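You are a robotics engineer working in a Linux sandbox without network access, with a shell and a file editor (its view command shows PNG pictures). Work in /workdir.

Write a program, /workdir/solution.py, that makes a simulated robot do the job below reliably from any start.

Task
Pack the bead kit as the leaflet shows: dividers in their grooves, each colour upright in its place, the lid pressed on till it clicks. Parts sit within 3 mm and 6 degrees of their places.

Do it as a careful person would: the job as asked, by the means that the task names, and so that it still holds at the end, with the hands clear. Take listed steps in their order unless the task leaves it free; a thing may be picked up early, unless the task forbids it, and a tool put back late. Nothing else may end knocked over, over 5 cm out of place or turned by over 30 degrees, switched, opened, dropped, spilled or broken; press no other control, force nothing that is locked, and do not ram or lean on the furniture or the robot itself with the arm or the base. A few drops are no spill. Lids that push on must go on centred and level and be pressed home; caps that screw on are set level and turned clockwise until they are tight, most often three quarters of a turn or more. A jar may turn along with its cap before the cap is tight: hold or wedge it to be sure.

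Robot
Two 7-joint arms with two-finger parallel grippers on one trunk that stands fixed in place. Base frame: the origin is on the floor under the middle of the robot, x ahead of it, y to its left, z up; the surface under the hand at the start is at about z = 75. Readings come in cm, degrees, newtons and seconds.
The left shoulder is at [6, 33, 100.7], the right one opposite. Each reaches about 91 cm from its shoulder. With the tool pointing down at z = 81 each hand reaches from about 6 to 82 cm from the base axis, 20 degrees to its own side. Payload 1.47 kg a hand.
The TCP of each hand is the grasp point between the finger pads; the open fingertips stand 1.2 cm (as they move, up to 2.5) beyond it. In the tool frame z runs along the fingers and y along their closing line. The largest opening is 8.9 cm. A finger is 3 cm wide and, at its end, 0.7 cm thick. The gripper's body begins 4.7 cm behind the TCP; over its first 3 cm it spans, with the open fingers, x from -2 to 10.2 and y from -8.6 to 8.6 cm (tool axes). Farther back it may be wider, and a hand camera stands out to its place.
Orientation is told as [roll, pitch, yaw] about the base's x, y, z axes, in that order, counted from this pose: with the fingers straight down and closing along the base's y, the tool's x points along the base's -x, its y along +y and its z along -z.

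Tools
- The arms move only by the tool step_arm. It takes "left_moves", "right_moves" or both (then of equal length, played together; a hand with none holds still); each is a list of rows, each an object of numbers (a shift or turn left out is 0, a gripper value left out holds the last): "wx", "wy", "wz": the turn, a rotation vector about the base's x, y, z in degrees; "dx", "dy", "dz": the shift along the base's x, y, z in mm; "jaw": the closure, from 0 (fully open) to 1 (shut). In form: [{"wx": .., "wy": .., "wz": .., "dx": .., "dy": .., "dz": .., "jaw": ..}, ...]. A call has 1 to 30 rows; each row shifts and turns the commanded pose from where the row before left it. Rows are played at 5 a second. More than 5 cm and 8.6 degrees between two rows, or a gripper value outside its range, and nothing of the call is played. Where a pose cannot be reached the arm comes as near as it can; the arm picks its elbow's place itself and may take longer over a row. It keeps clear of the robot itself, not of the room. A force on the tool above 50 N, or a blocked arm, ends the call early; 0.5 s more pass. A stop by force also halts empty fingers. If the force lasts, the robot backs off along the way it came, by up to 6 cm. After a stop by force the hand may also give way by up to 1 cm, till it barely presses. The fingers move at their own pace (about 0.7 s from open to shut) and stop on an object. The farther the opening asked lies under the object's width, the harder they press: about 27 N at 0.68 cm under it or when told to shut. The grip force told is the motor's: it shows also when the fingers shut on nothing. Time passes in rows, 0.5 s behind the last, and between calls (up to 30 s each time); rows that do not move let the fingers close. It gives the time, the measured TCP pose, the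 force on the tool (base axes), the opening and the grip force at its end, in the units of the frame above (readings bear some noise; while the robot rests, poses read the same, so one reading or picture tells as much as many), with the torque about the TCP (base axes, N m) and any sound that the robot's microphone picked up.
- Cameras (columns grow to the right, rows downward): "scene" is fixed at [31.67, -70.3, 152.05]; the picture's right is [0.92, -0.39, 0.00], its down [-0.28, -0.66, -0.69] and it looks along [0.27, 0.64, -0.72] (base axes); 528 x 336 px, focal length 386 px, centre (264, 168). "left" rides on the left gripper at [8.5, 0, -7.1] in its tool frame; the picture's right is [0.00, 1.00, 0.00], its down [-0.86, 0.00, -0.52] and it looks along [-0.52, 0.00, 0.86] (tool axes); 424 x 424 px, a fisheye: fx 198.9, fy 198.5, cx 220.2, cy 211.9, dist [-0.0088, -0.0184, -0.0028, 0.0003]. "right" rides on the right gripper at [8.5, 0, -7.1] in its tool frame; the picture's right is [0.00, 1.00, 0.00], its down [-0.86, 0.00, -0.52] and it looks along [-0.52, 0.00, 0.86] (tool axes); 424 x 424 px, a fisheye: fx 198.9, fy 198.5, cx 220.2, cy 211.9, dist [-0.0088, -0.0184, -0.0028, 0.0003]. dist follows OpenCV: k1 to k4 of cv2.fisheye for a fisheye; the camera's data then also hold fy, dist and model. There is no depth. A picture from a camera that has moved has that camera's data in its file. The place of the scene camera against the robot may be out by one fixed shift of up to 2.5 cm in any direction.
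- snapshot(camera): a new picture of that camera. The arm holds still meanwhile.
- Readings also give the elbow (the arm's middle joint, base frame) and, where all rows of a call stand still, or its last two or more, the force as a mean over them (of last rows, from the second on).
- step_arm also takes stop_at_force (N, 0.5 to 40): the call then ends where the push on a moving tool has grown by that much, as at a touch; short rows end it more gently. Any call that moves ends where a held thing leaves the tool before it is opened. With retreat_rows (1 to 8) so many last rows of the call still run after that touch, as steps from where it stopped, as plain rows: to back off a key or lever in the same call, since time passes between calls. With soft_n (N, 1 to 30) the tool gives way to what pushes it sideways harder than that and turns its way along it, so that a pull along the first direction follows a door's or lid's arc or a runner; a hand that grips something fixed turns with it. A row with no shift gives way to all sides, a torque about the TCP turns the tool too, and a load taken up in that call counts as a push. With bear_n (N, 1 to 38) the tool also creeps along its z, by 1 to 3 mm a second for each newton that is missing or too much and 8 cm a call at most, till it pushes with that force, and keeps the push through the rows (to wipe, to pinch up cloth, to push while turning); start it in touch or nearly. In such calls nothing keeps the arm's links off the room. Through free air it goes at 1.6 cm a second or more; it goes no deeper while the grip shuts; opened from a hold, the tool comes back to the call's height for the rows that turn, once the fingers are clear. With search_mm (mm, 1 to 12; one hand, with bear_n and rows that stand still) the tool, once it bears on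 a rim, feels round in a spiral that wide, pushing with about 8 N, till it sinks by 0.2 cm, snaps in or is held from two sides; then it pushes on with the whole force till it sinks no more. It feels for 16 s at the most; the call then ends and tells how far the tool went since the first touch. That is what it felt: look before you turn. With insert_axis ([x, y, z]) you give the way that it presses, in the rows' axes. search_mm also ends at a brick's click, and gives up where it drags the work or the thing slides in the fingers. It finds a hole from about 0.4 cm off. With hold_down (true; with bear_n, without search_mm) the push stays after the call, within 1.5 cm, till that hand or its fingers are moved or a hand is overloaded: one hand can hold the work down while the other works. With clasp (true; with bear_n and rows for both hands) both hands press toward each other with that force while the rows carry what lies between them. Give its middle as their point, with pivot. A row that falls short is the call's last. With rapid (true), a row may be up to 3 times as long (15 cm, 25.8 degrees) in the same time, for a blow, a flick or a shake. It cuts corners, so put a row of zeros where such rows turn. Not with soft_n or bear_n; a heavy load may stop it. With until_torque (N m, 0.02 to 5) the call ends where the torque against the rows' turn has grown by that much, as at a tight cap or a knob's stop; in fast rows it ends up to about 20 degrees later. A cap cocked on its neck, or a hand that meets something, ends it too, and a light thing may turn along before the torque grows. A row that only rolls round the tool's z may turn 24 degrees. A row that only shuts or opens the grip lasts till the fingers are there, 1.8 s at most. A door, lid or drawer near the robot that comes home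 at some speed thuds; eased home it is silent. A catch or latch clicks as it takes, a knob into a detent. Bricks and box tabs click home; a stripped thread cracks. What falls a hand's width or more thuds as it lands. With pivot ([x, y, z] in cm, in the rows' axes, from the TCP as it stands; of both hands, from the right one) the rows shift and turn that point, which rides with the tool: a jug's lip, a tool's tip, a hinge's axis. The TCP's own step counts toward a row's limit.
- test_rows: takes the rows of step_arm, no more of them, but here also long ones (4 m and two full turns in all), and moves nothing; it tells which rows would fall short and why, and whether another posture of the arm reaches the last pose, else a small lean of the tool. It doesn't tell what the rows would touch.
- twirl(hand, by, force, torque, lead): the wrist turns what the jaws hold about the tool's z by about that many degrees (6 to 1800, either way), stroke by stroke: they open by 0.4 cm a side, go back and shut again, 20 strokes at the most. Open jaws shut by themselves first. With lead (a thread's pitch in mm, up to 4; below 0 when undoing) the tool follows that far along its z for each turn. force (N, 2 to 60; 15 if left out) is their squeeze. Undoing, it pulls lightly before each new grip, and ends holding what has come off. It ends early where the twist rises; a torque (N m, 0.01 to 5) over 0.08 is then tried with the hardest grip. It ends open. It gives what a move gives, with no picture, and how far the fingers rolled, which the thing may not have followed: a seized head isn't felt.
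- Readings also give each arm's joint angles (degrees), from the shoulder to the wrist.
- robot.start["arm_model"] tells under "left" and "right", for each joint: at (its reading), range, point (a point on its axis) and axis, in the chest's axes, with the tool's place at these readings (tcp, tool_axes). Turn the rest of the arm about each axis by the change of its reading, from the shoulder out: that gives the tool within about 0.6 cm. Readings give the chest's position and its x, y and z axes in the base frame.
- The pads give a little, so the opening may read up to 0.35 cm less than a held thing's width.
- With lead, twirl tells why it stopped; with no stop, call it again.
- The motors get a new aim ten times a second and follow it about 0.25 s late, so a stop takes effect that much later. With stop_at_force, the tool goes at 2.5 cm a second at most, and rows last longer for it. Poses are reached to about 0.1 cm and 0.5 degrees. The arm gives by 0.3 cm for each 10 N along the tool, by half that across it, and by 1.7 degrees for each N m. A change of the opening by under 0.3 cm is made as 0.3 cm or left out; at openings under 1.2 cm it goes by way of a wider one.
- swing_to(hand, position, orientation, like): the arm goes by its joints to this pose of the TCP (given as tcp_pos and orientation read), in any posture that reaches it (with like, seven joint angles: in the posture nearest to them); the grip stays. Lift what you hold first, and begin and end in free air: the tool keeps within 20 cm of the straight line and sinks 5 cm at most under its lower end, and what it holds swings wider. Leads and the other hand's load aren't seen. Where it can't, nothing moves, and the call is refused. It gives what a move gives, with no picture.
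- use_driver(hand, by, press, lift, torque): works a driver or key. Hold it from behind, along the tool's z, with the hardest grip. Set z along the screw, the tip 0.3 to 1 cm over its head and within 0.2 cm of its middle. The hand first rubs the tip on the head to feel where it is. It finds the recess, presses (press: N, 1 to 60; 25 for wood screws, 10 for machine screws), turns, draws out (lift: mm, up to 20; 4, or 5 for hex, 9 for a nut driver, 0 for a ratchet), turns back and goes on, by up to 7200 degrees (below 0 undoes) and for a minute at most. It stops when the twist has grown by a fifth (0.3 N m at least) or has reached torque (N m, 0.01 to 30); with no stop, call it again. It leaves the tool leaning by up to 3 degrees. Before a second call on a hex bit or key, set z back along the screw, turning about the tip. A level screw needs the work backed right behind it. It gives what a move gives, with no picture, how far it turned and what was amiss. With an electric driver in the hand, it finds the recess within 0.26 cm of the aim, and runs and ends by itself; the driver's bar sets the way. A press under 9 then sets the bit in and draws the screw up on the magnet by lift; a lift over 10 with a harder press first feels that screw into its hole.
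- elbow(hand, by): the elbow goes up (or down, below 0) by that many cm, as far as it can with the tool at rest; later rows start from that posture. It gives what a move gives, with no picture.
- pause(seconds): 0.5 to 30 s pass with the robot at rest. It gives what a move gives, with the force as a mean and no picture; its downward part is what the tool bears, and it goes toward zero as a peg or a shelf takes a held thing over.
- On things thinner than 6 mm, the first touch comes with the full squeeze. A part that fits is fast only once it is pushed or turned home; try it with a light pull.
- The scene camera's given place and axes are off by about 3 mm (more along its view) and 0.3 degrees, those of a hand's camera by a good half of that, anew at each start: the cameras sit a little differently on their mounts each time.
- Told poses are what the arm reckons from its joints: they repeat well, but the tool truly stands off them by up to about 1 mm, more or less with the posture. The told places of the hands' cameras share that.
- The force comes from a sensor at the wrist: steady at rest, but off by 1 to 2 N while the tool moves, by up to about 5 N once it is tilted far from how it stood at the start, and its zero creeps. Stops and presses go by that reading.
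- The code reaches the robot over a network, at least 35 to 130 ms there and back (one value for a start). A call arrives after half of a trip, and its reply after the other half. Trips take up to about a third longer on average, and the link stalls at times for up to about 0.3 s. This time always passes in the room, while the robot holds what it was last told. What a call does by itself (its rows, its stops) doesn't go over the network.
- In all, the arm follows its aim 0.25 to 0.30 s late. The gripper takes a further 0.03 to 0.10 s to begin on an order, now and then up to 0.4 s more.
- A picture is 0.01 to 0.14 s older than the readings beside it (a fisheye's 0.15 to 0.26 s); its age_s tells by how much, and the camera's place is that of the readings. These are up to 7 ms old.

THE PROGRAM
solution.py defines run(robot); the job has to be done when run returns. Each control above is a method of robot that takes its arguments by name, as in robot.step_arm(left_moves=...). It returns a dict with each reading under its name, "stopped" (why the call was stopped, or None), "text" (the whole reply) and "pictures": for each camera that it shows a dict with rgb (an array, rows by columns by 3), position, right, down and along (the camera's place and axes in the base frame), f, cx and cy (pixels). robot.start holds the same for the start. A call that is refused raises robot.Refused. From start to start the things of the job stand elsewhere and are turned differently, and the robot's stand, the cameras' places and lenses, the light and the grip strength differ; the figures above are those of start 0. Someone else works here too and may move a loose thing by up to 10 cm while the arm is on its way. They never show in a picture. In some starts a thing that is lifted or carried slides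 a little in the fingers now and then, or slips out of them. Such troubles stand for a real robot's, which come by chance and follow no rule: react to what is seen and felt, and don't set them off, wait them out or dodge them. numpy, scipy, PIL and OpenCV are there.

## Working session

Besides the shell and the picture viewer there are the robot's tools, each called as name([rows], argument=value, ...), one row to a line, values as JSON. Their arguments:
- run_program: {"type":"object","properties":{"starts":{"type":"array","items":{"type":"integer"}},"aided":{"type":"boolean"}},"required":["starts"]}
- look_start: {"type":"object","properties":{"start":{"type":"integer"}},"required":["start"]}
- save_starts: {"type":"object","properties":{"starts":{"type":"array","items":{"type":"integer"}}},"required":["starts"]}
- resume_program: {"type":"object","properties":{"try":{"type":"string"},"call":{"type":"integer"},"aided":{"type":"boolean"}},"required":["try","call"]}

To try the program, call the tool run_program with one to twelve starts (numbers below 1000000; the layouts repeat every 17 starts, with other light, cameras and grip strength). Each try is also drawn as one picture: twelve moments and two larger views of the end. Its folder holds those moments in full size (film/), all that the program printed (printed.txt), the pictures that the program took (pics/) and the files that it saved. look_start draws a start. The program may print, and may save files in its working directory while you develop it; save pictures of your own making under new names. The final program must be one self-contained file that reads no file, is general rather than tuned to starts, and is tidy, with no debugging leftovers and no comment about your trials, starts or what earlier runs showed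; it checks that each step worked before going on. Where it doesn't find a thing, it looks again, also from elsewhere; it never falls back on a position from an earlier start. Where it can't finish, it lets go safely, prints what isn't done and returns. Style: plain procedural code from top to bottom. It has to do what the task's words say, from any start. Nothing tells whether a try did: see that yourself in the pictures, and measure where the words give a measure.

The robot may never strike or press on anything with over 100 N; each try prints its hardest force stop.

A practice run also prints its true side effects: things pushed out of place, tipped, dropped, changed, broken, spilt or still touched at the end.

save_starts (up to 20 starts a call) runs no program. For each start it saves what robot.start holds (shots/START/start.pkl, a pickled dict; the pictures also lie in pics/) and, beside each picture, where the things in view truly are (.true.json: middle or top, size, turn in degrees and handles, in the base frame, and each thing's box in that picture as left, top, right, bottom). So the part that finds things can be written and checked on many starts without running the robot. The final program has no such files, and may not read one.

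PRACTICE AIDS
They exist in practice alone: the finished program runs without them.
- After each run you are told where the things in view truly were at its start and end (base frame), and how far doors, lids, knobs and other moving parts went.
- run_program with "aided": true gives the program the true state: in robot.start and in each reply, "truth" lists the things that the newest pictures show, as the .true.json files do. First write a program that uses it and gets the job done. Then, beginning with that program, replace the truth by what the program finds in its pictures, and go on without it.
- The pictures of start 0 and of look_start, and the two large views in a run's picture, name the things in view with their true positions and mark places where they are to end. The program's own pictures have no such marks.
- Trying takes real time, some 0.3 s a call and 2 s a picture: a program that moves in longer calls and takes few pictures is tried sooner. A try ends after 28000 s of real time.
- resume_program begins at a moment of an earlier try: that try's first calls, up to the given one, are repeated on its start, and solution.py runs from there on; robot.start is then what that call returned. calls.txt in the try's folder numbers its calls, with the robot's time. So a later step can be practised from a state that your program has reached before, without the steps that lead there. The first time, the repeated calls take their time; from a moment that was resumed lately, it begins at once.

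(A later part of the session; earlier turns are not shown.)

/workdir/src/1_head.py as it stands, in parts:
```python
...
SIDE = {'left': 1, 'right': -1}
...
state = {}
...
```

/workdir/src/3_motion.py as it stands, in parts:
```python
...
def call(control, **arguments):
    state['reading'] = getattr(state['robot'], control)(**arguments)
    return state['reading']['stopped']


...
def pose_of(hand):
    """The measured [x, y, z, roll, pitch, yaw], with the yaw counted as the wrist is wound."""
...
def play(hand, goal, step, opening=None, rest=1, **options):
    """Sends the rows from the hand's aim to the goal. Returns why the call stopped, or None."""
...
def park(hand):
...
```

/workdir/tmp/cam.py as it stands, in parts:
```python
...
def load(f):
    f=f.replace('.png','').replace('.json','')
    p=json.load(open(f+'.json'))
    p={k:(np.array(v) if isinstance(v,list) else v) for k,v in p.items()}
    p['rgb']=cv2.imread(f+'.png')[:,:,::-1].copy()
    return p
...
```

```bash
cd /workdir; cat src/devtail.py; cat tmp/ev.sh tmp/lg.sh tmp/build.sh; tmp/ev.sh 012_start5 1 200
```

```text
# ================================================================ development only
import pickle, traceback, warnings, time
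np.set_printoptions(suppress=True, linewidth=220, precision=2)
_STOP = False
_SN = []; _LOG = open('log.txt', 'w'); _T = {'truth': [], 'known': [], 'elbow': -99, 'tag': ''}
def _log(*a): print(*a, file=_LOG, flush=True)
def _fmt(v):
        return '{%s}' % ' '.join('%s=%s' % (k, _fmt(x)) for k, x in v.items()) if 'rgb' not in v else 'pic%s' % v.get('n', '')
    if isinstance(v, np.ndarray): return str(np.round(v, 2)) if v.size < 8 else 'arr'
    if isinstance(v, (list, tuple)): return '(%s)' % ', '.join(_fmt(x) for x in v)
    if isinstance(v, float): return '%.2f' % v
    return getattr(v, '__name__', str(v))
class _Proxy:
    def __init__(self, robot): self.r = robot; self.start = robot.start; self.Refused = robot.Refused
    def snapshot(self, camera):
        r = self.r.snapshot(camera=camera); rd = state['reading']
        r['pictures'][camera]['n'] = len(_SN)
        _SN.append(dict(pic=r['pictures'][camera], cam=camera, tag=_T['tag'], truth=r.get('truth', []), pos=rd.get(camera + '_tcp_pos'), ori=rd.get(camera + '_orientation'),
                        op=rd.get(camera + '_opening'), off=state['offset'].get(camera), mount=state['mount'][camera], box=np.array(state.get('box', [0] * 4)), lid=state.get('lid')))
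        _log('  snap', len(_SN) - 1, camera)
        for t in r.get('truth', []):
            if 'centre' not in t or not any(k in t['name'] for k in ('pack', 'reel', 'divider', 'lid')): continue
            if all(k['name'] != t['name'] or np.linalg.norm(np.subtract(k['centre'], t['centre'])) > 0.15 or abs(k['tilt'] - t['tilt']) > 2 for k in _T['known']):
                _T['known'].append(t); _log('     TRUTH', t['name'], t['centre'], t['yaw'], t['tilt'])
        return r
    def __getattr__(self, name):
        def f(**kw):
            r = getattr(self.r, name)(**kw)
            h = 'left' if 'left_moves' in kw else 'right' if 'right_moves' in kw else state['busy'] or 'left'
            if 'left_elbow' in r: _T['elbow'] = max(_T['elbow'], r['left_elbow'][1] - state.get('box', [0, 0])[1])
            extra = [l for l in r['text'].split('\n') if not l.startswith(('left', 'right', 'chest', 'time', 'stopped', 'stops so'))]
            st = r['stopped'] or ''
            _log('   %.0f' % r['time_s'], h[0], r[h + '_tcp_pos'], r[h + '_orientation'], 'F', r[h + '_wrist_force'], 'op', r[h + '_opening'], 'ey', r[h + '_elbow'][1], 'j7', r[h + '_joint angles'][6],
                 'TOUCH' if 'as much as was asked' in st else st[:120], extra or '')
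            return r
        return f
def _wrap(name, tag=False, extra=None):
    g = globals()[name]
    def f(*a, **k):
        if tag: _T['tag'] = name; _log('>>', name, _fmt(a))
        try: r = g(*a, **k)
        except Setback as e: _log('!! SETBACK in', name, e); raise
        if not tag: _log('  =', name, _fmt(a[:3]) if extra != 'noargs' else '', '->', _fmt(r), extra() if callable(extra) else '')
        return r
    f.__name__ = name; globals()[name] = f
for _n in _TAGS if '_TAGS' in globals() else ('calibrate', 'survey', 'put_divider', 'divider_is_home', 'put_round', 'pick_round', 'set_aside', 'put_in_cell', 'put_lid', 'press_lid', 'let_go', 'feel_in', 'wiggle'): _wrap(_n, True)
for _n in ('camera_offset', 'misplacement', 'fit_top', 'plan_divider', 'free_spot'): _wrap(_n)
_wrap('fit_outline', extra='noargs')
for _n in ('find_dividers', 'find_lid'): _wrap(_n, extra=lambda: _fmt([c for c, p in state['contrasts']]))
_fr = fit_round
def fit_round(pics, kind, place, spacing=0.2):
    r = _fr(pics, kind, place, spacing)
    if len(pics) < 3: _log('  = fit_round', len(pics), _fmt(r), _fmt(np.array([f[0] for f in state['fits']])))
    return r
_wrap('note_rounds', extra=lambda: '\n      ' + '\n      '.join(_fmt(t) for t in state['loose']))
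if _STOP:
    def put_divider(*a): raise SystemExit
_run = run
def run(robot):
    _T['known'] += [t for t in robot.start.get('truth', []) if 'centre' in t and 'tilt' in t]
    for t in _T['known']: _log('     TRUTH', t['name'], t['centre'], t['yaw'], t['tilt'])
    try: _run(_Proxy(robot))
    except SystemExit: pass
    except BaseException: _log(traceback.format_exc()); raise
    finally:
        print('elbow %.1f time %.0f pics %d' % (_T['elbow'], state['reading']['time_s'], len(_SN)))
        pickle.dump(_SN, open('snaps.pkl', 'wb'))
#!/bin/bash
# ev.sh RUN [from] [count]: events only
grep -E '^(>>|  =|!!|      \{|Trace|  File|[A-Za-z]*Error)' /workdir/runs/$1/log.txt | grep -v -E 'find_dividers|plan_divider' | sed -e 's/, /,/g' -e 's/  */ /g' -e 's/kind=//; s/centre=//; s/quality=/q/; s/gain=/g/' | tail -n +${2:-1} | head -${3:-80} | cut -c1-${4:-150}
#!/bin/bash
# lg.sh RUN [from] [count] : short log
grep -v '^     TRUTH' /workdir/runs/$1/log.txt | sed -e 's/, /,/g' -e 's/  */ /g' | tail -n +${2:-1} | head -${3:-80} | cut -c1-${4:-170}
#!/bin/bash
cd /workdir
cat src/[1-9]_*.py > solution.py
[ "$1" = final ] || cat src/devtail.py >> solution.py
python -m py_compile solution.py && wc -l solution.py
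>> calibrate (left)
 = fit_outline -> ([58.99 9.77 79.8 -0.05],0.91) 
 = fit_outline -> ([58.78 9.8 79.98 -0.08],1.00) 
 = fit_outline -> ([55.78 9.34 83.72 0.1 ],1.00) 
 = camera_offset (pic2) -> [0.09 0.05 0.24] 
>> survey (left)
>> calibrate (right)
 = fit_outline -> ([58.41 9.99 79.8 0.05],0.52) 
 = fit_outline -> ([58.67 9.96 79.59 -0. ],1.00) 
 = fit_outline -> ([55.73 9.71 83.71 -0.1 ],1.00) 
 = camera_offset (pic8) -> [ 0.05 0.32 -0.05] 
>> survey (right)
 = find_lid ((pic3,pic4,pic5,pic6,pic7,pic9,pic10,pic11,pic12,pic13)) -> [45.71 10.03 77.62 0. ] (0.86)
>> put_divider ((0,0),24.40)
 = fit_outline -> ([68.48 10.06 78.2 -0.28],1.00) 
 = fit_outline -> ([58.99 10.01 79.8 -0.23],0.96) 
>> feel_in (left,[58.99 9.99 79.94 0. 0. 89.77],3.60,1.50)
>> divider_is_home (left,(0,0),24.40)
 = fit_outline -> ([58.93 9.85 79.8 -0.12],1.00) 
 = fit_outline -> ([59.01 9.85 78.6 -0.26],0.96) 
>> put_divider ((0,7.35),9.70)
 = fit_outline -> ([61.96 28.42 78.2 89.65],1.00) 
 = fit_outline -> ([58.95 9.83 79.8 -0.2 ],1.00) 
 = fit_outline -> ([59.02 17.18 78.6 -0.2 ],0.91) 
>> feel_in (left,[59.03 17.18 79.97 0. 0. -0.2 ],3.60,1.50)
>> divider_is_home (left,(0,7.35),9.70)
 = fit_outline -> ([58.92 9.64 79.8 -0.11],1.00) 
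 = fit_outline -> ([58.94 17.12 78.6 89.67],1.00) 
>> put_divider ((0,2.45),9.70)
 = fit_outline -> ([62.07 32.42 78.2 89.75],1.00) 
 = fit_outline -> ([58.93 9.8 79.8 -0.2 ],1.00) 
 = fit_outline -> ([58.96 12.25 78.6 -0.2 ],0.95) 
>> feel_in (left,[58.94 12.25 79.92 0. 0. -0.2 ],3.60,1.50)
>> wiggle (left,[58.94 12.25 79.92 0. 0. -0.2 ],0.12)
>> divider_is_home (left,(0,2.45),9.70)
 = fit_outline -> ([58.85 9.79 79.8 -0.28],1.00) 
 = fit_outline -> ([58.86 12.23 78.6 89.64],1.00) 
>> put_divider ((0,-2.45),9.70)
 = fit_outline -> ([62.03 36.43 78.2 89.76],1.00) 
 = fit_outline -> ([58.82 9.84 79.8 -0.19],1.00) 
 = fit_outline -> ([58.85 7.39 78.6 -0.19],0.88) 
>> feel_in (left,[58.83 7.39 79.87 0. 0. -0.19],3.60,1.50)
>> wiggle (left,[58.83 7.39 79.87 0. 0. -0.19],0.12)
>> divider_is_home (left,(0,-2.45),9.70)
 = fit_outline -> ([58.82 9.78 79.8 -0.26],1.00) 
 = fit_outline -> ([58.81 7.33 78.6 89.42],1.00) 
>> put_divider ((0,-7.35),9.70)
 = fit_outline -> ([62.05 40.41 78.2 89.74],1.00) 
 = fit_outline -> ([58.81 9.84 79.8 -0.45],1.00) 
 = fit_outline -> ([58.85 2.49 78.6 -0.45],0.93) 
>> feel_in (left,[58.84 2.49 79.88 0. 0. -0.45],3.60,1.50)
>> divider_is_home (left,(0,-7.35),9.70)
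 = fit_outline -> ([58.85 9.82 79.8 -0.05],1.00) 
 = fit_outline -> ([58.84 2.45 78.6 89.63],1.00) 
>> put_round (0)
 = note_rounds ((pic3,pic4,pic5,pic6,pic7,pic9,pic10,pic11,pic12,pic13)) -> None 
 {red [39.74 -9.19 77.7 ] tilt=0 yaw=19.97 g10.30 q0.83}
 {orange [40.82 26.44 77.7 ] tilt=0 yaw=-2.62 g13.85 q0.87}
 {yellow [59.2 -6.41 77.7 ] tilt=0 yaw=7.05 g20.88 q0.89}
 {green [70.59 43.08 77.7 ] tilt=0 yaw=9.19 g11.97 q0.90}
 {reel [43.1 32.75 77.7 ] tilt=0 yaw=17.73 g16.46 q1.32}
 {reel [ 73.08 -20.93 77.08] tilt=28 yaw=363.00 g9.65 q0.93}
 {pink [51.02 47.82 76.5 ] tilt=0 yaw=18.64 g11.63 q0.86}
 {purple [46.4 -7.18 77.7 ] tilt=0 yaw=10.34 g21.82 q0.86}
 {blue [ 46.65 -22.35 77.7 ] tilt=0 yaw=12.94 g11.79 q0.83}
 {teal [ 69.03 -14.43 77.7 ] tilt=0 yaw=21.87 g8.70 q0.79}
>> pick_round (left,{red [39.74 -9.19 77.7 ] tilt=0 yaw=19.97 g10.30 q0.83})
 = fit_round 2 {red [39.72 -9.32 77.7 ] tilt=0 yaw=15.44 g15.73 q0.90} [15.8 15.33 13.9 13.98 10.47]
 = fit_round 1 {red [40.11 -9.79 77.53] tilt=28 yaw=133.20 g10.27 q0.94} [9.69 9.96 9. 8.82 6.97]
>> put_in_cell (left,{red [39.72 -9.32 77.7 ] tilt=0 yaw=15.44 g15.73 q0.90},0)
 = fit_outline -> ([58.82 9.81 79.8 -0.04],0.88) 
 = fit_outline -> ([58.84 9.98 79.8 -0.1 ],1.00) 
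 = fit_outline -> ([61.23 19.76 79.6 0. ],1.00) 
 = fit_top (pic32,red,[61.31 19.78 78.1 ]) -> ([61.23 19.76 78.1 ],1.00) 
 = misplacement (left,0) -> [-0.08 -0.02 0. ] 
>> put_round (1)
>> pick_round (left,{orange [40.82 26.44 77.7 ] tilt=0 yaw=-2.62 g13.85 q0.87})
 = fit_round 2 {orange [40.74 26.31 77.7 ] tilt=0 yaw=-2.02 g18.63 q0.93} [18.63 17.74 16.2 15.91 12.63]
 = fit_round 1 {orange [41.16 26.64 77.63] tilt=28 yaw=217.42 g12.30 q0.97} [11.87 11.94 10.55 10.28 7.85]
>> put_in_cell (left,{orange [40.74 26.31 77.7 ] tilt=0 yaw=-2.02 g18.63 q0.93},1)
 = fit_outline -> ([58.86 9.96 79.8 -0.11],0.77) 
 = fit_outline -> ([58.83 9.97 79.8 -0.1 ],1.00) 
 = fit_outline -> ([61.31 14.9 79.6 0. ],1.00) 
 = fit_top (pic36,orange,[61.29 14.87 78.1 ]) -> ([61.31 14.9 78.1 ],1.00) 
 = misplacement (left,1) -> [0.02 0.04 0. ] 
>> put_round (2)
>> pick_round (left,{yellow [59.2 -6.41 77.7 ] tilt=0 yaw=7.05 g20.88 q0.89})
!! SETBACK in pick_round the pose is out of reach
!! SETBACK in put_round the pose is out of reach
>> let_go (left)
>> put_round (2)
>> survey (left,0)
>> survey (right,0)
 = note_rounds ((pic38,pic39,pic40,pic41,pic42,pic43,pic44,pic45,pic46,pic47)) -> None 
 {yellow [59.24 -6.46 77.7 ] tilt=0 yaw=12.63 g20.83 q0.89}
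 {green [70.56 43.1 77.7 ] tilt=0 yaw=13.19 g12.06 q0.91}
 {reel [43.09 32.73 77.7 ] tilt=0 yaw=18.59 g16.45 q1.42}
 {reel [ 73.07 -20.88 77.1 ] tilt=28 yaw=-0.59 g9.77 q0.87}
 {pink [51.04 47.86 76.5 ] tilt=0 yaw=22.53 g11.40 q0.85}
 {purple [46.41 -7.17 77.7 ] tilt=0 yaw=13.28 g21.65 q0.86}
 {blue [ 46.63 -22.31 77.7 ] tilt=0 yaw=24.81 g11.68 q0.82}
 {teal [ 69.06 -14.4 77.7 ] tilt=0 yaw=15.58 g9.78 q0.81}
>> pick_round (left,{yellow [59.24 -6.46 77.7 ] tilt=0 yaw=12.63 g20.83 q0.89})
!! SETBACK in pick_round the pose is out of reach
!! SETBACK in put_round the pose is out of reach
>> let_go (left)
>> put_round (2)
>> survey (left,0)
>> survey (right,0)
 = note_rounds ((pic49,pic50,pic51,pic52,pic53,pic54,pic55,pic56,pic57,pic58)) -> None 
 {yellow [59.21 -6.43 77.7 ] tilt=0 yaw=16.22 g20.64 q0.88}
 {green [70.6 43.1 77.7] tilt=0 yaw=21.68 g11.71 q0.91}
 {reel [43.1 32.76 77.7 ] tilt=0 yaw=18.88 g16.27 q1.42}
 {reel [ 73.06 -20.83 77.13] tilt=28 yaw=356.95 g9.85 q0.88}
 {pink [51.02 47.85 76.5 ] tilt=0 yaw=19.65 g11.64 q0.86}
 {purple [46.42 -7.18 77.7 ] tilt=0 yaw=13.31 g21.53 q0.86}
 {blue [ 46.67 -22.36 77.7 ] tilt=0 yaw=17.87 g11.69 q0.83}
 {teal [ 69.07 -14.44 77.7 ] tilt=0 yaw=14.75 g9.71 q0.80}
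>> pick_round (left,{yellow [59.21 -6.43 77.7 ] tilt=0 yaw=16.22 g20.64 q0.88})
!! SETBACK in pick_round the pose is out of reach
!! SETBACK in put_round the pose is out of reach
>> let_go (left)
>> put_round (2)
>> survey (left,0)
>> survey (right,0)
 = note_rounds ((pic60,pic61,pic62,pic63,pic64,pic65,pic66,pic67,pic68,pic69)) -> None 
 {yellow [ 53.25 -13.04 77.7 ] tilt=0 yaw=20.68 g21.91 q0.90}
 {green [70.62 43.08 77.7 ] tilt=0 yaw=15.09 g11.72 q0.91}
 {reel [43.11 32.77 77.7 ] tilt=0 yaw=2.79 g16.30 q1.43}
 {reel [ 73.1 -20.87 77.08] tilt=28 yaw=-1.51 g9.82 q0.88}
 {pink [51.04 47.87 76.5 ] tilt=0 yaw=22.48 g11.51 q0.86}
 {purple [46.41 -7.17 77.7 ] tilt=0 yaw=13.06 g21.79 q0.87}
 {blue [ 46.64 -22.33 77.7 ] tilt=0 yaw=13.20 g11.40 q0.82}
 {teal [ 69.11 -14.43 77.7 ] tilt=0 yaw=16.38 g9.73 q0.79}
>> pick_round (left,{yellow [ 53.25 -13.04 77.7 ] tilt=0 yaw=20.68 g21.91 q0.90})
!! SETBACK in pick_round the pose is out of reach
!! SETBACK in put_round the pose is out of reach
>> let_go (left)
>> put_round (2)
>> survey (left,0)
>> survey (right,0)
 = note_rounds ((pic71,pic72,pic73,pic74,pic75,pic76,pic77,pic78,pic79,pic80)) -> None 
 {yellow [ 53.27 -13.01 77.7 ] tilt=0 yaw=15.83 g21.93 q0.89}
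 {green [70.6 43.1 77.7] tilt=0 yaw=14.59 g11.73 q0.90}
 {reel [43.12 32.79 77.7 ] tilt=0 yaw=17.78 g16.36 q1.41}
 {reel [ 73.06 -20.88 77.16] tilt=28 yaw=360.65 g9.75 q0.85}
 {pink [51.06 47.86 76.5 ] tilt=0 yaw=18.16 g11.72 q0.87}
 {purple [46.41 -7.18 77.7 ] tilt=0 yaw=13.46 g21.64 q0.86}
 {blue [ 46.66 -22.37 77.7 ] tilt=0 yaw=20.91 g11.33 q0.82}
 {teal [ 69.13 -14.46 77.7 ] tilt=0 yaw=21.26 g9.57 q0.79}
>> pick_round (left,{yellow [ 53.27 -13.01 77.7 ] tilt=0 yaw=15.83 g21.93 q0.89})
!! SETBACK in pick_round the pose is out of reach
!! SETBACK in put_round the pose is out of reach
>> let_go (left)
>> put_round (2)
>> survey (left,0)
>> survey (right,0)
 = note_rounds ((pic82,pic83,pic84,pic85,pic86,pic87,pic88,pic89,pic90,pic91)) -> None 
 {yellow [ 53.21 -13.01 77.7 ] tilt=0 yaw=17.95 g21.82 q0.90}
 {green [70.62 43.08 77.7 ] tilt=0 yaw=14.71 g11.79 q0.90}
 {reel [43.1 32.77 77.7 ] tilt=0 yaw=16.65 g16.39 q1.40}
 {reel [ 73.07 -20.87 77.09] tilt=28 yaw=359.20 g9.86 q0.87}
 {pink [51.06 47.87 76.5 ] tilt=0 yaw=23.48 g11.69 q0.86}
 {purple [46.39 -7.16 77.7 ] tilt=0 yaw=12.75 g21.54 q0.86}
 {blue [ 46.65 -22.36 77.7 ] tilt=0 yaw=22.19 g11.36 q0.82}
 {teal [ 69.04 -14.52 77.7 ] tilt=0 yaw=16.86 g9.93 q0.81}
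>> pick_round (left,{yellow [ 53.21 -13.01 77.7 ] tilt=0 yaw=17.95 g21.82 q0.90})
!! SETBACK in pick_round the pose is out of reach
!! SETBACK in put_round the pose is out of reach
>> let_go (left)
Traceback (most recent call last):
 File "solution.py",line 1169,in run
 File "solution.py",line 1104,in run
 File "solution.py",line 562,in park
 File "solution.py",line 546,in rise
 File "solution.py",line 536,in move
```

```bash
cd /workdir; grep -n "pick_round (left, {kind=yellow" runs/012_start5/log.txt | head; n=$(grep -n "pick_round (left, {kind=yellow" runs/012_start5/log.txt | head -1 | cut -d: -f1); sed -n "$((n-4)),$((n+22))p" runs/012_start5/log.txt | cut -c1-200; tail -30 runs/012_start5/log.txt | cut -c1-200
```

```text
309:>> pick_round (left, {kind=yellow centre=[59.2  -6.41 77.7 ] tilt=0 yaw=7.05 gain=20.88 quality=0.89})
352:>> pick_round (left, {kind=yellow centre=[59.24 -6.46 77.7 ] tilt=0 yaw=12.63 gain=20.83 quality=0.89})
396:>> pick_round (left, {kind=yellow centre=[59.21 -6.43 77.7 ] tilt=0 yaw=16.22 gain=20.64 quality=0.88})
441:>> pick_round (left, {kind=yellow centre=[ 53.25 -13.04  77.7 ] tilt=0 yaw=20.68 gain=21.91 quality=0.90})
485:>> pick_round (left, {kind=yellow centre=[ 53.27 -13.01  77.7 ] tilt=0 yaw=15.83 gain=21.93 quality=0.89})
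530:>> pick_round (left, {kind=yellow centre=[ 53.21 -13.01  77.7 ] tilt=0 yaw=17.95 gain=21.82 quality=0.90})
  = fit_outline  -> ([61.31 14.9  79.6   0.  ], 1.00) 
  = fit_top (pic36, orange, [61.29 14.87 78.1 ]) -> ([61.31 14.9  78.1 ], 1.00) 
  = misplacement (left, 1) -> [0.02 0.04 0.  ] 
>> put_round (2)
>> pick_round (left, {kind=yellow centre=[59.2  -6.41 77.7 ] tilt=0 yaw=7.05 gain=20.88 quality=0.89})
   287 l [47.72, -2.94, 85.98] [-0.2, -0.1, 73.4] F [0.3, -0.2, -0.1] op 4.56 ey 33.2 j7 -37.6  
  snap 37 left
   289 l [57.58, -5.86, 85.09] [0.1, 0.2, 73.2] F [0.1, -0.6, -0.2] op 4.56 ey 30.1 j7 -38.9  
   289 l [57.69, -5.84, 85.15] [0.1, 0.2, 73.8] F [0.2, -0.3, -0.1] op 4.56 ey 30.01 j7 -38.6  
   290 l [57.8, -5.76, 85.14] [0.1, 0.2, 73.7] F [-0.1, -0.2, -0.2] op 4.56 ey 30.01 j7 -38.7  
!! SETBACK in pick_round the pose is out of reach
!! SETBACK in put_round the pose is out of reach
>> let_go (left)
   291 l [57.81, -5.69, 85.96] [-0.3, 0.0, 73.7] F [0.2, 0.0, -0.2] op 4.56 ey 30.08 j7 -38.6  
>> put_round (2)
>> survey (left, 0)
   294 l [54.77, 13.99, 93.03] [-0.4, -0.2, 13.9] F [0.0, -0.1, -0.4] op 0.0 ey 47.8 j7 -101.5  
  snap 38 left
   296 l [62.85, 29.99, 93.03] [-0.4, -0.1, 31.9] F [-0.1, 0.1, -0.1] op 0.0 ey 51.88 j7 -105.9  
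  snap 39 left
   299 l [48.86, 30.05, 93.05] [-0.3, -0.2, 30.9] F [0.2, -0.5, 0.2] op 0.0 ey 58.8 j7 -94.8  
  snap 40 left
   301 l [53.88, 44.99, 93.0] [-0.2, 0.0, 49.0] F [0.3, -0.4, -0.2] op 0.0 ey 60.3 j7 -98.6  
  snap 41 left
   306 l [64.92, 37.96, 93.03] [-0.2, -0.2, 175.0] F [0.1, -0.3, -0.3] op 0.0 ey 52.52 j7 25.1  
  snap 42 left
>> survey (right, 0)
   624 r [46.98, -26.04, 96.92] [0.1, 0.2, -59.8] F [0.3, -0.5, 0.4] op 0.0 ey -34.0 j7 -109.0  
   628 l [56.28, -1.57, 86.06] [0.0, -0.4, -14.4] F [-0.6, 0.0, 0.2] op 4.61 ey 35.2 j7 -124.1  
  snap 92 left
   630 l [54.73, -7.58, 85.54] [0.1, -0.4, -14.4] F [-0.5, -0.3, 0.1] op 4.61 ey 30.0 j7 -121.8  
   631 l [54.72, -7.51, 85.54] [0.0, -0.4, -14.4] F [-0.6, -0.4, 0.3] op 4.61 ey 30.09 j7 -121.9  
   632 l [54.74, -7.54, 85.53] [0.0, -0.4, -13.8] F [-0.8, -0.3, 0.0] op 4.61 ey 30.09 j7 -121.4  
!! SETBACK in pick_round the pose is out of reach
!! SETBACK in put_round the pose is out of reach
>> let_go (left)
   633 l [54.72, -7.55, 86.07] [0.0, -0.4, -13.9] F [-0.7, -0.2, -0.2] op 4.61 ey 30.01 j7 -121.4  
   634 l [54.83, -7.51, 86.71] [-0.2, -0.4, -13.9] F [-0.7, -0.8, 0.6] op 4.61 ey 30.01 j7 -122.0  
   635 l [54.84, -7.35, 87.41] [-0.4, -0.5, -13.8] F [-0.6, -0.1, 0.3] op 4.61 ey 30.18 j7 -122.1  
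   636 l [54.83, -7.38, 87.51] [-0.4, -0.4, -13.3] F [-0.6, -0.4, 0.0] op 4.61 ey 30.18 j7 -121.7  
Traceback (most recent call last):
  File "solution.py", line 1169, in run
    try: _run(_Proxy(robot))
         ~~~~^^^^^^^^^^^^^^^
  File "solution.py", line 1104, in run
    park(state['busy'])
    ~~~~^^^^^^^^^^^^^^^
  File "solution.py", line 562, in park
    rise(hand, TRAVEL + 2)
    ~~~~^^^^^^^^^^^^^^^^^^
  File "solution.py", line 546, in rise
    move(hand, raised(aim, z - aim[2]), step, rest=0)
    ~~~~^^^^^^^^^^^^^^^^^^^^^^^^^^^^^^^^^^^^^^^^^^^^^
  File "solution.py", line 536, in move
    raise Setback('the pose is out of reach')
<run_path>.Setback: the pose is out of reach
```

```bash
cd /workdir; n=$(grep -n "put_round (0)" runs/012_start12/log.txt | head -1 | cut -d: -f1); sed -n "$((n)),$((n+75))p" runs/012_start12/log.txt | cut -c1-200
```

```text
>> put_round (0)
  = note_rounds ((pic3, pic4, pic5, pic6, pic7, pic9, pic10, pic11, pic12, pic13)) -> None 
      {kind=red centre=[ 72.14 -43.86  77.7 ] tilt=0 yaw=9.49 gain=9.53 quality=0.75}
      {kind=orange centre=[54.96 10.71 77.7 ] tilt=0 yaw=18.67 gain=22.88 quality=0.88}
      {kind=yellow centre=[ 70.39 -28.46  77.7 ] tilt=0 yaw=18.15 gain=19.97 quality=0.86}
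      {kind=green centre=[47.06 18.64 77.7 ] tilt=0 yaw=16.18 gain=14.33 quality=0.88}
      {kind=reel centre=[ 53.44 -42.75  77.7 ] tilt=0 yaw=81.51 gain=11.98 quality=1.42}
      {kind=reel centre=[61.83 25.51 77.7 ] tilt=0 yaw=6.61 gain=20.92 quality=1.23}
      {kind=pink centre=[54.57 24.81 77.7 ] tilt=0 yaw=22.60 gain=14.89 quality=0.94}
      {kind=purple centre=[ 58.99 -26.65  77.7 ] tilt=0 yaw=10.10 gain=21.11 quality=0.84}
      {kind=blue centre=[ 50.17 -32.59  77.7 ] tilt=0 yaw=18.86 gain=15.46 quality=0.79}
      {kind=teal centre=[ 71.01 -37.17  77.7 ] tilt=0 yaw=21.04 gain=12.32 quality=0.79}
>> pick_round (right, {kind=red centre=[ 72.14 -43.86  77.7 ] tilt=0 yaw=9.49 gain=9.53 quality=0.75})
   242 l [56.53, -4.6, 88.02] [-0.1, -0.2, 0.2] F [-0.2, 0.3, 0.1] op 3.0 ey 21.89 j7 -139.0  
   245 l [46.92, 25.76, 97.05] [-0.1, -0.2, 60.0] F [-0.2, -0.1, 0.2] op 3.0 ey 33.2 j7 -109.6  
   248 r [68.94, -35.52, 85.97] [0.1, 0.3, -49.5] F [0.1, 0.2, -0.3] op 4.64 ey -46.59 j7 -107.6  
  snap 29 right
   250 r [72.09, -43.83, 85.02] [0.1, 0.4, -49.5] F [-0.1, 0.4, -0.3] op 4.64 ey -47.09 j7 -118.2  
   251 r [72.09, -43.81, 85.03] [0.1, 0.3, -49.5] F [-0.2, 0.4, -0.3] op 4.64 ey -47.09 j7 -118.2  
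  snap 30 right
  = fit_round 2 {kind=red centre=[ 72.05 -43.83  77.7 ] tilt=0 yaw=15.95 gain=15.51 quality=0.90} [15.53 14.7  13.19 13.11 11.06]
  = fit_round 1 {kind=red centre=[ 72.08 -43.84  77.7 ] tilt=0 yaw=15.32 gain=12.43 quality=0.95} [12.47 12.21 10.54  9.98  8.33]
   252 r [71.96, -43.75, 83.34] [0.1, 0.4, -49.4] F [0.0, 0.0, -0.1] op 4.64 ey -47.41 j7 -117.5  
   254 r [72.16, -43.86, 80.79] [0.1, 0.3, -49.5] F [0.0, 0.1, -0.2] op 4.64 ey -47.4 j7 -117.7  
   256 r [72.16, -43.86, 80.8] [0.2, 0.3, -49.5] F [0.0, 0.0, 0.0] op 3.16 ey -47.4 j7 -117.7  
   257 r [72.11, -43.9, 84.96] [0.1, 0.4, -49.5] F [0.1, 0.0, -0.7] op 3.16 ey -47.0 j7 -118.5  
>> put_in_cell (right, {kind=red centre=[ 72.05 -43.83  77.7 ] tilt=0 yaw=15.95 gain=15.51 quality=0.90}, 0)
   261 r [66.89, -2.14, 85.51] [0.2, 0.0, -1.6] F [-0.3, 0.4, -0.8] op 3.16 ey -30.19 j7 -127.0  
   262 r [66.87, -1.98, 85.52] [0.2, -0.1, -1.7] F [0.1, 0.0, -0.4] op 3.16 ey -30.1 j7 -126.4  
   263 r [66.82, -1.85, 85.5] [0.1, -0.1, -1.1] F [-0.1, 0.0, -0.3] op 3.16 ey -29.97 j7 -126.7  
!! SETBACK in put_in_cell the pose is out of reach
!! SETBACK in put_round the pose is out of reach
>> let_go (right)
   265 r [66.73, -1.81, 83.22] [0.1, -0.1, -1.1] F [0.0, 0.1, -0.1] op 3.16 ey -30.5 j7 -126.1 TOUCH 
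   267 r [66.73, -1.81, 83.22] [0.1, -0.1, -1.1] F [-0.2, 0.2, -0.4] op 3.96 ey -30.5 j7 -126.1  
   268 r [66.7, -1.84, 86.02] [0.2, -0.1, -1.1] F [0.0, 0.1, -0.5] op 3.93 ey -30.0 j7 -126.8  
>> put_round (0)
>> survey (right, 0)
   270 r [60.09, -14.23, 92.99] [0.3, 0.1, -15.8] F [-0.2, -0.1, -0.4] op 0.0 ey -44.91 j7 -106.9  
  snap 31 right
     TRUTH pony bead pack [66.8, 0.4, 78.2] 179.0 90
   273 r [68.12, -30.14, 93.0] [0.4, 0.3, -32.4] F [-0.4, 0.1, -0.5] op 0.0 ey -47.72 j7 -112.6  
  snap 32 right
   275 r [54.14, -30.22, 92.99] [0.5, 0.0, -31.9] F [0.1, 0.1, -0.2] op 0.0 ey -56.71 j7 -98.7  
  snap 33 right
   277 r [59.19, -45.2, 93.03] [0.3, 0.2, -47.8] F [0.1, 0.1, -0.3] op 0.0 ey -58.11 j7 -104.0  
  snap 34 right
   282 r [68.75, -37.99, 93.03] [0.0, 0.0, -174.7] F [-0.3, -0.2, 0.1] op 0.0 ey -49.29 j7 20.1  
  snap 35 right
>> survey (left, 0)
   285 r [46.97, -46.15, 97.1] [0.4, 0.1, -60.1] F [-0.5, -0.5, -0.1] op 0.0 ey -61.5 j7 -87.0  
   288 l [56.96, -4.1, 93.05] [0.2, -0.2, -0.8] F [0.0, 0.3, 0.4] op 0.0 ey 22.58 j7 -140.1  
  snap 36 left
   291 l [64.96, 10.88, 93.08] [0.0, -0.1, 14.4] F [-0.2, 0.3, 0.3] op 0.0 ey 27.09 j7 -142.0  
  snap 37 left
   293 l [53.85, 9.71, 93.06] [-0.1, -0.2, 9.5] F [0.1, 0.3, 0.1] op 0.0 ey 28.91 j7 -142.1  
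  snap 38 left
   295 l [58.8, 24.69, 93.1] [-0.1, -0.2, 26.1] F [0.0, 0.2, 0.2] op 0.0 ey 31.72 j7 -143.9  
  snap 39 left
   300 l [67.17, 18.46, 93.08] [0.2, -0.4, 156.7] F [-0.2, 0.3, 0.3] op 0.0 ey 26.2 j7 -14.2  
  snap 40 left
  = note_rounds ((pic31, pic32, pic33, pic34, pic35, pic36, pic37, pic38, pic39, pic40)) -> None 
      {kind=red centre=[66.87  0.26 78.2 ] tilt=90 yaw=89.44 gain=7.48 quality=0.51}
      {kind=orange centre=[54.93 10.69 77.7 ] tilt=0 yaw=13.71 gain=22.98 quality=0.89}
      {kind=yellow centre=[ 70.44 -28.46  77.7 ] tilt=0 yaw=8.08 gain=20.13 quality=0.87}
      {kind=green centre=[47.04 18.65 77.7 ] tilt=0 yaw=12.10 gain=14.29 quality=0.87}
      {kind=reel centre=[ 53.46 -42.76  77.7 ] tilt=0 yaw=-1.43 gain=10.97 quality=1.58}
      {kind=reel centre=[61.81 25.54 77.7 ] tilt=0 yaw=18.03 gain=21.47 quality=1.25}
      {kind=pink centre=[54.57 24.82 77.7 ] tilt=0 yaw=22.07 gain=15.08 quality=0.95}
      {kind=purple centre=[ 59.03 -26.68  77.7 ] tilt=0 yaw=17.12 gain=21.58 quality=0.85}
      {kind=blue centre=[ 50.19 -32.65  77.7 ] tilt=0 yaw=15.79 gain=16.48 quality=0.81}
      {kind=teal centre=[ 70.99 -37.21  77.7 ] tilt=0 yaw=27.03 gain=12.48 quality=0.80}
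>> pick_round (left, {kind=red centre=[66.87  0.26 78.2 ] tilt=90 yaw=89.44 gain=7.48 quality=0.51})
   333 l [54.64, 0.38, 86.04] [0.0, -0.3, 89.3] F [-0.1, 0.5, 0.1] op 4.56 ey 22.81 j7 -56.1  
  snap 41 left
   335 l [66.68, 1.44, 85.0] [-0.1, 9.6, 89.3] F [0.0, 0.3, 0.3] op 4.56 ey 23.31 j7 -68.7  
```

```bash
cd /workdir; python - <<'E'
import pickle, numpy as np
for i in range(17):
    s=pickle.load(open(f'shots/{i}/start.pkl','rb'))
    print(i, s['left_joint angles'], s['left_elbow'], s['right_joint angles'], s['right_elbow'], s['chest position'])
s=pickle.load(open('shots/0/start.pkl','rb'))
for h in ('left','right'):
    m=s['arm_model'][h]
    print(h, type(m))
    for k,v in m.items():
        if isinstance(v,list) and v and isinstance(v[0],dict):
            for j in v: print('  ',j)
        else: print(k,v)
E
```

```text
0 [27.8, -2.5, 4.0, 111.1, 0.2, 71.3, -148.2] [9.3, 30.8, 130.21] [80.3, -31.6, -46.1, 118.6, -22.3, 84.9, -139.1] [7.71, -45.7, 127.59] [0.0, 0.02, 100.7]
1 [37.8, -14.0, -0.3, 113.8, -0.1, 80.2, -142.5] [4.41, 34.29, 130.4] [63.5, -35.3, -46.7, 125.7, -25.2, 81.1, -153.2] [3.19, -47.2, 126.69] [-0.01, -0.0, 100.69]
2 [38.4, -19.0, -14.8, 118.6, -4.7, 79.7, -154.9] [3.09, 37.0, 130.12] [84.6, -24.7, -49.7, 115.5, -18.8, 81.5, -139.5] [9.1, -42.5, 128.7] [0.02, 0.0, 100.71]
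3 [52.5, -9.1, -22.7, 113.5, -3.7, 75.0, -149.0] [7.7, 34.09, 130.41] [80.5, -31.5, -46.4, 119.1, -22.4, 84.3, -139.0] [7.7, -45.69, 127.6] [-0.01, 0.01, 100.72]
4 [39.7, -12.7, -1.6, 106.6, -0.4, 86.1, -141.8] [5.08, 33.98, 130.4] [-64.3, -38.3, 45.4, 120.0, 26.2, 89.1, 153.7] [2.81, -17.59, 126.0] [0.0, -0.01, 100.69]
5 [84.8, -37.1, -47.2, 117.3, -26.3, 89.8, -135.9] [8.48, 48.08, 126.19] [8.3, 7.4, 22.6, 87.1, -2.8, 86.1, -149.1] [14.22, -29.81, 129.1] [0.0, -0.0, 100.7]
6 [-57.2, -33.7, 48.5, 130.3, 25.5, 75.1, 159.0] [2.1, 19.6, 127.01] [29.9, 3.0, 5.9, 105.4, -0.3, 71.6, -144.1] [11.58, -29.19, 129.7] [0.01, -0.01, 100.69]
7 [52.2, -19.4, -14.5, 112.1, -4.8, 86.7, -141.2] [4.0, 37.7, 130.0] [82.6, -28.7, -48.5, 118.8, -21.3, 81.7, -138.9] [8.51, -44.38, 128.11] [0.0, -0.0, 100.72]
8 [37.8, -21.9, -16.5, 127.9, -6.3, 73.3, -155.7] [1.98, 37.99, 129.8] [53.2, -10.0, -24.6, 120.9, -4.4, 68.3, -149.4] [7.49, -34.58, 130.39] [0.01, 0.0, 100.7]
9 [39.7, -13.7, -13.8, 120.3, -3.4, 73.0, -152.7] [5.3, 35.2, 130.4] [57.6, -25.2, -20.0, 117.3, -8.4, 86.6, -140.1] [3.18, -40.7, 129.31] [-0.01, -0.03, 100.68]
10 [52.3, -9.1, -22.6, 114.3, -3.6, 74.1, -149.0] [7.7, 34.1, 130.39] [66.3, -34.9, -50.9, 126.4, -27.1, 78.8, -153.3] [4.09, -47.49, 126.6] [-0.01, -0.01, 100.71]
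11 [-34.2, -16.0, -16.7, 118.6, -4.6, 76.9, 130.7] [2.52, 32.4, 130.28] [44.3, -13.7, -6.0, 108.2, -1.4, 85.5, -141.3] [5.09, -34.71, 130.38] [-0.01, -0.0, 100.68]
12 [32.9, -9.9, 6.1, 104.2, 1.1, 85.6, -141.1] [5.8, 32.49, 130.48] [79.5, -33.4, -46.1, 121.3, -23.5, 83.8, -138.8] [7.3, -46.5, 127.2] [-0.0, 0.01, 100.71]
13 [37.9, -19.2, -14.4, 116.0, -4.7, 82.7, -155.1] [2.99, 37.01, 129.99] [82.3, -25.2, -49.6, 121.2, -19.5, 76.5, -139.8] [8.71, -42.79, 128.71] [0.01, -0.0, 100.7]
14 [51.9, -8.9, -22.5, 116.7, -3.4, 71.4, -149.2] [7.72, 33.99, 130.4] [80.2, -31.6, -45.5, 117.1, -22.0, 86.3, -139.4] [7.61, -45.7, 127.62] [-0.01, -0.02, 100.69]
15 [53.6, -31.6, -18.4, 120.3, -9.5, 90.0, -142.2] [0.71, 42.92, 128.31] [80.2, -33.1, -47.4, 123.4, -24.0, 81.2, -138.3] [7.6, -46.51, 127.19] [-0.01, -0.0, 100.71]
16 [39.2, -15.7, -14.5, 123.3, -4.1, 72.0, -153.6] [4.42, 36.01, 130.3] [58.5, -23.0, -20.1, 115.5, -7.7, 86.3, -139.7] [3.88, -39.79, 129.6] [0.01, 0.01, 100.71]
left <class 'dict'>
at [27.81, -2.48, 3.98, 111.15, 0.17, 71.27, -148.23]
range [[-175.0, 175.0], [-116.0, 118.0], [-175.0, 175.0], [-3.0, 181.0], [-175.0, 175.0], [-95.0, 178.0], [-175.0, 175.0]]
point [[6.0, 33.0, 0.0], [6.0, 33.0, 0.0], [4.88, 33.59, 29.27], [9.34, 30.83, 29.5], [39.03, 12.44, 25.87], [39.03, 12.44, 25.87], [45.51, 8.44, 16.18]]
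axis [[0.0, 0.0, -1.0], [0.4665, 0.8845, 0.0], [0.0383, -0.0202, -0.9991], [0.5267, 0.85, 0.003], [-0.8058, 0.4982, 0.3202], [0.5259, 0.8505, 0.0002], [-0.0009, 0.0003, 1.0]]
slides [False, False, False, False, False, False, False]
tcp [45.52, 8.44, 1.2]
tool_axes [[-1.0, -0.0006, -0.0008], [-0.0006, 1.0, -0.0003], [0.0009, -0.0003, -1.0]]
right <class 'dict'>
at [80.26, -31.61, -46.11, 118.56, -22.34, 84.91, -139.12]
range [[-175.0, 175.0], [-116.0, 118.0], [-175.0, 175.0], [-3.0, 181.0], [-175.0, 175.0], [-95.0, 178.0], [-175.0, 175.0]]
point [[6.0, -33.0, 0.0], [6.0, -33.0, 0.0], [3.4, -48.14, 24.95], [7.66, -45.72, 26.86], [35.88, -25.24, 30.99], [35.88, -25.24, 30.99], [41.64, -20.27, 21.3]]
axis [[0.0, 0.0, 1.0], [-0.9856, 0.1691, 0.0], [-0.0886, -0.5166, 0.8516], [-0.5795, 0.7222, 0.3778], [0.754, 0.651, -0.088], [-0.6536, 0.7568, -0.0009], [0.0011, -0.0003, -1.0]]
slides [False, False, False, False, False, False, False]
tcp [41.66, -20.28, 6.32]
tool_axes [[-1.0, 0.0012, -0.0011], [0.0012, 1.0, -0.0003], [0.0011, -0.0003, -1.0]]
```

```bash
cd /workdir; ls runs/012_start5 | head -20; grep -n -E " 28[5-9]\.| 29[0-1]\." runs/012_start5/calls.txt | head -20; head -5 runs/012_start5/calls.txt; grep -n -E " 25[6-9]\.| 26[0-3]\." runs/012_start12/calls.txt | head; cat runs/012_start5/printed.txt | tail -12
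```

```text
calls.txt
film
film.png
log.txt
pics
printed.txt
snaps.pkl
solution.py
177:177 286.8 s step_arm
178:178 286.9 s snapshot
179:179 288.6 s step_arm
180:180 289.4 s step_arm
181:181 290.3 s step_arm
182:182 291.4 s step_arm
1 0.1 s snapshot
2 0.3 s snapshot
3 3.1 s step_arm
4 5.4 s step_arm
5 7.7 s step_arm
151:151 256.9 s step_arm
152:152 261.1 s step_arm
153:153 262.0 s step_arm
154:154 262.9 s step_arm
  File "solution.py", line 1104, in run
    park(state['busy'])
    ~~~~^^^^^^^^^^^^^^^
  File "solution.py", line 562, in park
    rise(hand, TRAVEL + 2)
    ~~~~^^^^^^^^^^^^^^^^^^
  File "solution.py", line 546, in rise
    move(hand, raised(aim, z - aim[2]), step, rest=0)
    ~~~~^^^^^^^^^^^^^^^^^^^^^^^^^^^^^^^^^^^^^^^^^^^^^
  File "solution.py", line 536, in move
    raise Setback('the pose is out of reach')
<run_path>.Setback: the pose is out of reach
```

```bash
cd /workdir; cat > solution.py <<'E'
import numpy as np
def show(r, tag):
    print(tag, r['left_tcp_pos'], r['left_orientation'], r['left_joint angles'], r['left_elbow'], '| R', r['right_tcp_pos'], r['right_elbow'], r['stopped'])
def run(robot):
    s = robot.start
    show(s, 'start')
    print([l for l in s['text'].split('\n') if not l.startswith(('left','right','chest'))])
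    p = np.array(s['left_tcp_pos'])
    d = (np.array([59.2, -6.4, 85.0]) - p) * 10
    print(robot.test_rows(left_moves=[dict(dx=d[0], dy=d[1], dz=d[2])])['text'])
    print(robot.test_rows(left_moves=[dict(dx=d[0], dy=d[1], dz=d[2]), dict(dz=-45)])['text'])
    try:
        r = robot.elbow(hand='left', by=2); show(r, 'elbow+2')
        r = robot.elbow(hand='left', by=-2); show(r, 'elbow-2')
    except robot.Refused as e: print('refused', e)
    try:
        r = robot.swing_to(hand='left', position=[59.2, -6.4, 86.0], orientation=[0, 0, 0]); show(r, 'swing')
    except robot.Refused as e: print('refused', e)
E
```

```text
(no output)
```

resume_program(try="012_start5", call=181)

```text
start 5: the program ran to its end; ended at 300 s after 5 calls; force stops 0; side effects: none; picture: runs/013_start5/film.png
truly, at the start (base frame, cm): long divider middle [68.5, 10.0, 77.2], turned -90.0 degrees; short divider middle [62.0, 28.5, 77.2], turned 0.0 degrees; short divider middle [62.0, 32.5, 77.2], turned 0.0 degrees; short divider middle [62.0, 36.5, 77.2], turned 0.0 degrees; short divider middle [62.0, 40.5, 77.2], turned 0.0 degrees; pony bead pack middle [39.8, -9.3, 77.7], turned 61.0 degrees; pony bead pack middle [40.8, 26.4, 77.7], turned -139.0 degrees; pony bead pack middle [59.3, -6.4, 77.7], turned 155.0 degrees; pony bead pack middle [70.6, 43.2, 77.7], turned 104.0 degrees; elastic cord reel middle [73.2, -20.9, 77.0], turned 116.0 degrees; elastic cord reel middle [43.1, 32.8, 77.7], turned -32.0 degrees; pony bead pack middle [51.0, 48.0, 76.5], turned 117.0 degrees; pony bead pack middle [46.5, -7.2, 77.7], turned 134.0 degrees; pony bead pack middle [46.7, -22.4, 77.7], turned 165.0 degrees; pony bead pack middle [69.1, -14.4,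 77.7], turned 38.0 degrees; bead kit lid middle [45.8, 10.0, 78.0], turned -90.0 degrees
truly, at the end (base frame, cm): long divider middle [58.9, 10.1, 77.6], turned -90.0 degrees; short divider middle [58.9, 17.4, 77.6], turned 0.0 degrees; short divider middle [58.9, 12.5, 77.6], turned 0.0 degrees; short divider middle [58.9, 7.6, 77.6], turned 0.0 degrees; short divider middle [58.9, 2.8, 77.6], turned 0.0 degrees; pony bead pack middle [61.3, 19.9, 78.1], turned 79.0 degrees; pony bead pack middle [61.4, 15.0, 78.1], turned -159.0 degrees; pony bead pack middle [59.3, -6.4, 77.7], turned 155.0 degrees; pony bead pack middle [70.6, 43.2, 77.7], turned 104.0 degrees; elastic cord reel middle [73.3, -20.9, 77.0], turned 117.0 degrees; elastic cord reel middle [43.1, 32.8, 77.7], turned -32.0 degrees; pony bead pack middle [51.0, 48.0, 76.5], turned 117.0 degrees; pony bead pack middle [46.5, -7.2, 77.7], turned 134.0 degrees; pony bead pack middle [46.7, -22.4, 77.7], turned 165.0 degrees; pony bead pack middle [69.1, -14.4, 77.7], turned 38.0 degrees; bead kit lid middle [45.8, 10.0, 78.0], turned -90.0 degrees
start [57.78, -5.76, 85.16] [0.1, 0.2, 73.7] [175.5, -76.9, -92.7, 72.2, -76.5, 91.5, -38.7] [34.9, 30.0, 107.09] | R [47.16, -26.09, 96.94] [5.9, -32.01, 130.5] None
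['time_s: 290.3']
left hand would fall short: row 1 (row 1: joint 1 at its end (1 is at the shoulder); short by 1.5 cm and 0.0 degrees; another posture of the arm reaches the last pose)
left hand would fall short: row 1 (row 1: joint 1 at its end (1 is at the shoulder); short by 1.5 cm and 0.0 degrees; another posture of the arm reaches the last pose)
elbow+2 [57.78, -5.75, 85.16] [0.1, 0.2, 73.7] [175.5, -76.9, -92.7, 72.2, -76.5, 91.5, -38.7] [34.9, 30.0, 107.09] | R [47.16, -26.09, 96.94] [5.9, -32.01, 130.5] None
elbow-2 [57.77, -5.75, 85.15] [0.1, 0.2, 73.7] [175.4, -79.3, -89.5, 72.1, -79.7, 93.7, -38.4] [35.1, 30.11, 106.2] | R [47.16, -26.09, 96.94] [5.9, -32.01, 130.5] None
swing [59.22, -6.36, 86.02] [0.2, 0.0, -0.2] [34.7, 44.5, 2.9, 70.1, -2.4, 65.5, -142.5] [25.81, 19.01, 117.91] | R [47.16, -26.09, 96.95] [5.9, -32.01, 130.5] None
```

```bash
cd /workdir
cat src/1_head.py src/2_vision.py src/3_motion.py > solution.py; cat >> solution.py <<'E'
def show(h, tag):
    r = state['reading']
    print(tag, h[0], '%.0f' % r['time_s'], r[h+'_tcp_pos'], r[h+'_orientation'], r[h+'_joint angles'], r[h+'_elbow'], r['stopped'] or '')
def run(robot):
    state.update(robot=robot, reading=robot.start, aim={}, views={}, busy=None, held=None)
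    for hand in SIDE: state['aim'][hand] = pose_of(hand)
    state['box'] = np.array([59., 10, 79.8, 0])
    for h in SIDE: park(h); show(h, 'park')
    h = 'left'
    call('elbow', hand=h, by=15); show(h, 'elbow')
    call('elbow', hand=h, by=15); show(h, 'elbow')
    for p in ([56, 10, 86, 0, 0, 0], [59, -6.4, 85, 0, 0, 73], [45, 40, 93, 0, 0, 45], [65, 38, 93, 0, 0, 175], [42, 30, 88, 0, 0, 30], [50, 35, 85, 0, -25, 270], [50, 35, 85, 0, 52, 90], [56, 10, 86, 0, 0, 0], [47, 46, 97, 0, 0, 60]):
        play(h, np.array(p, float), 3.0); show(h, 'go')
    call('elbow', hand=h, by=15); show(h, 'elbow')
E
```

```text
(no output)
```

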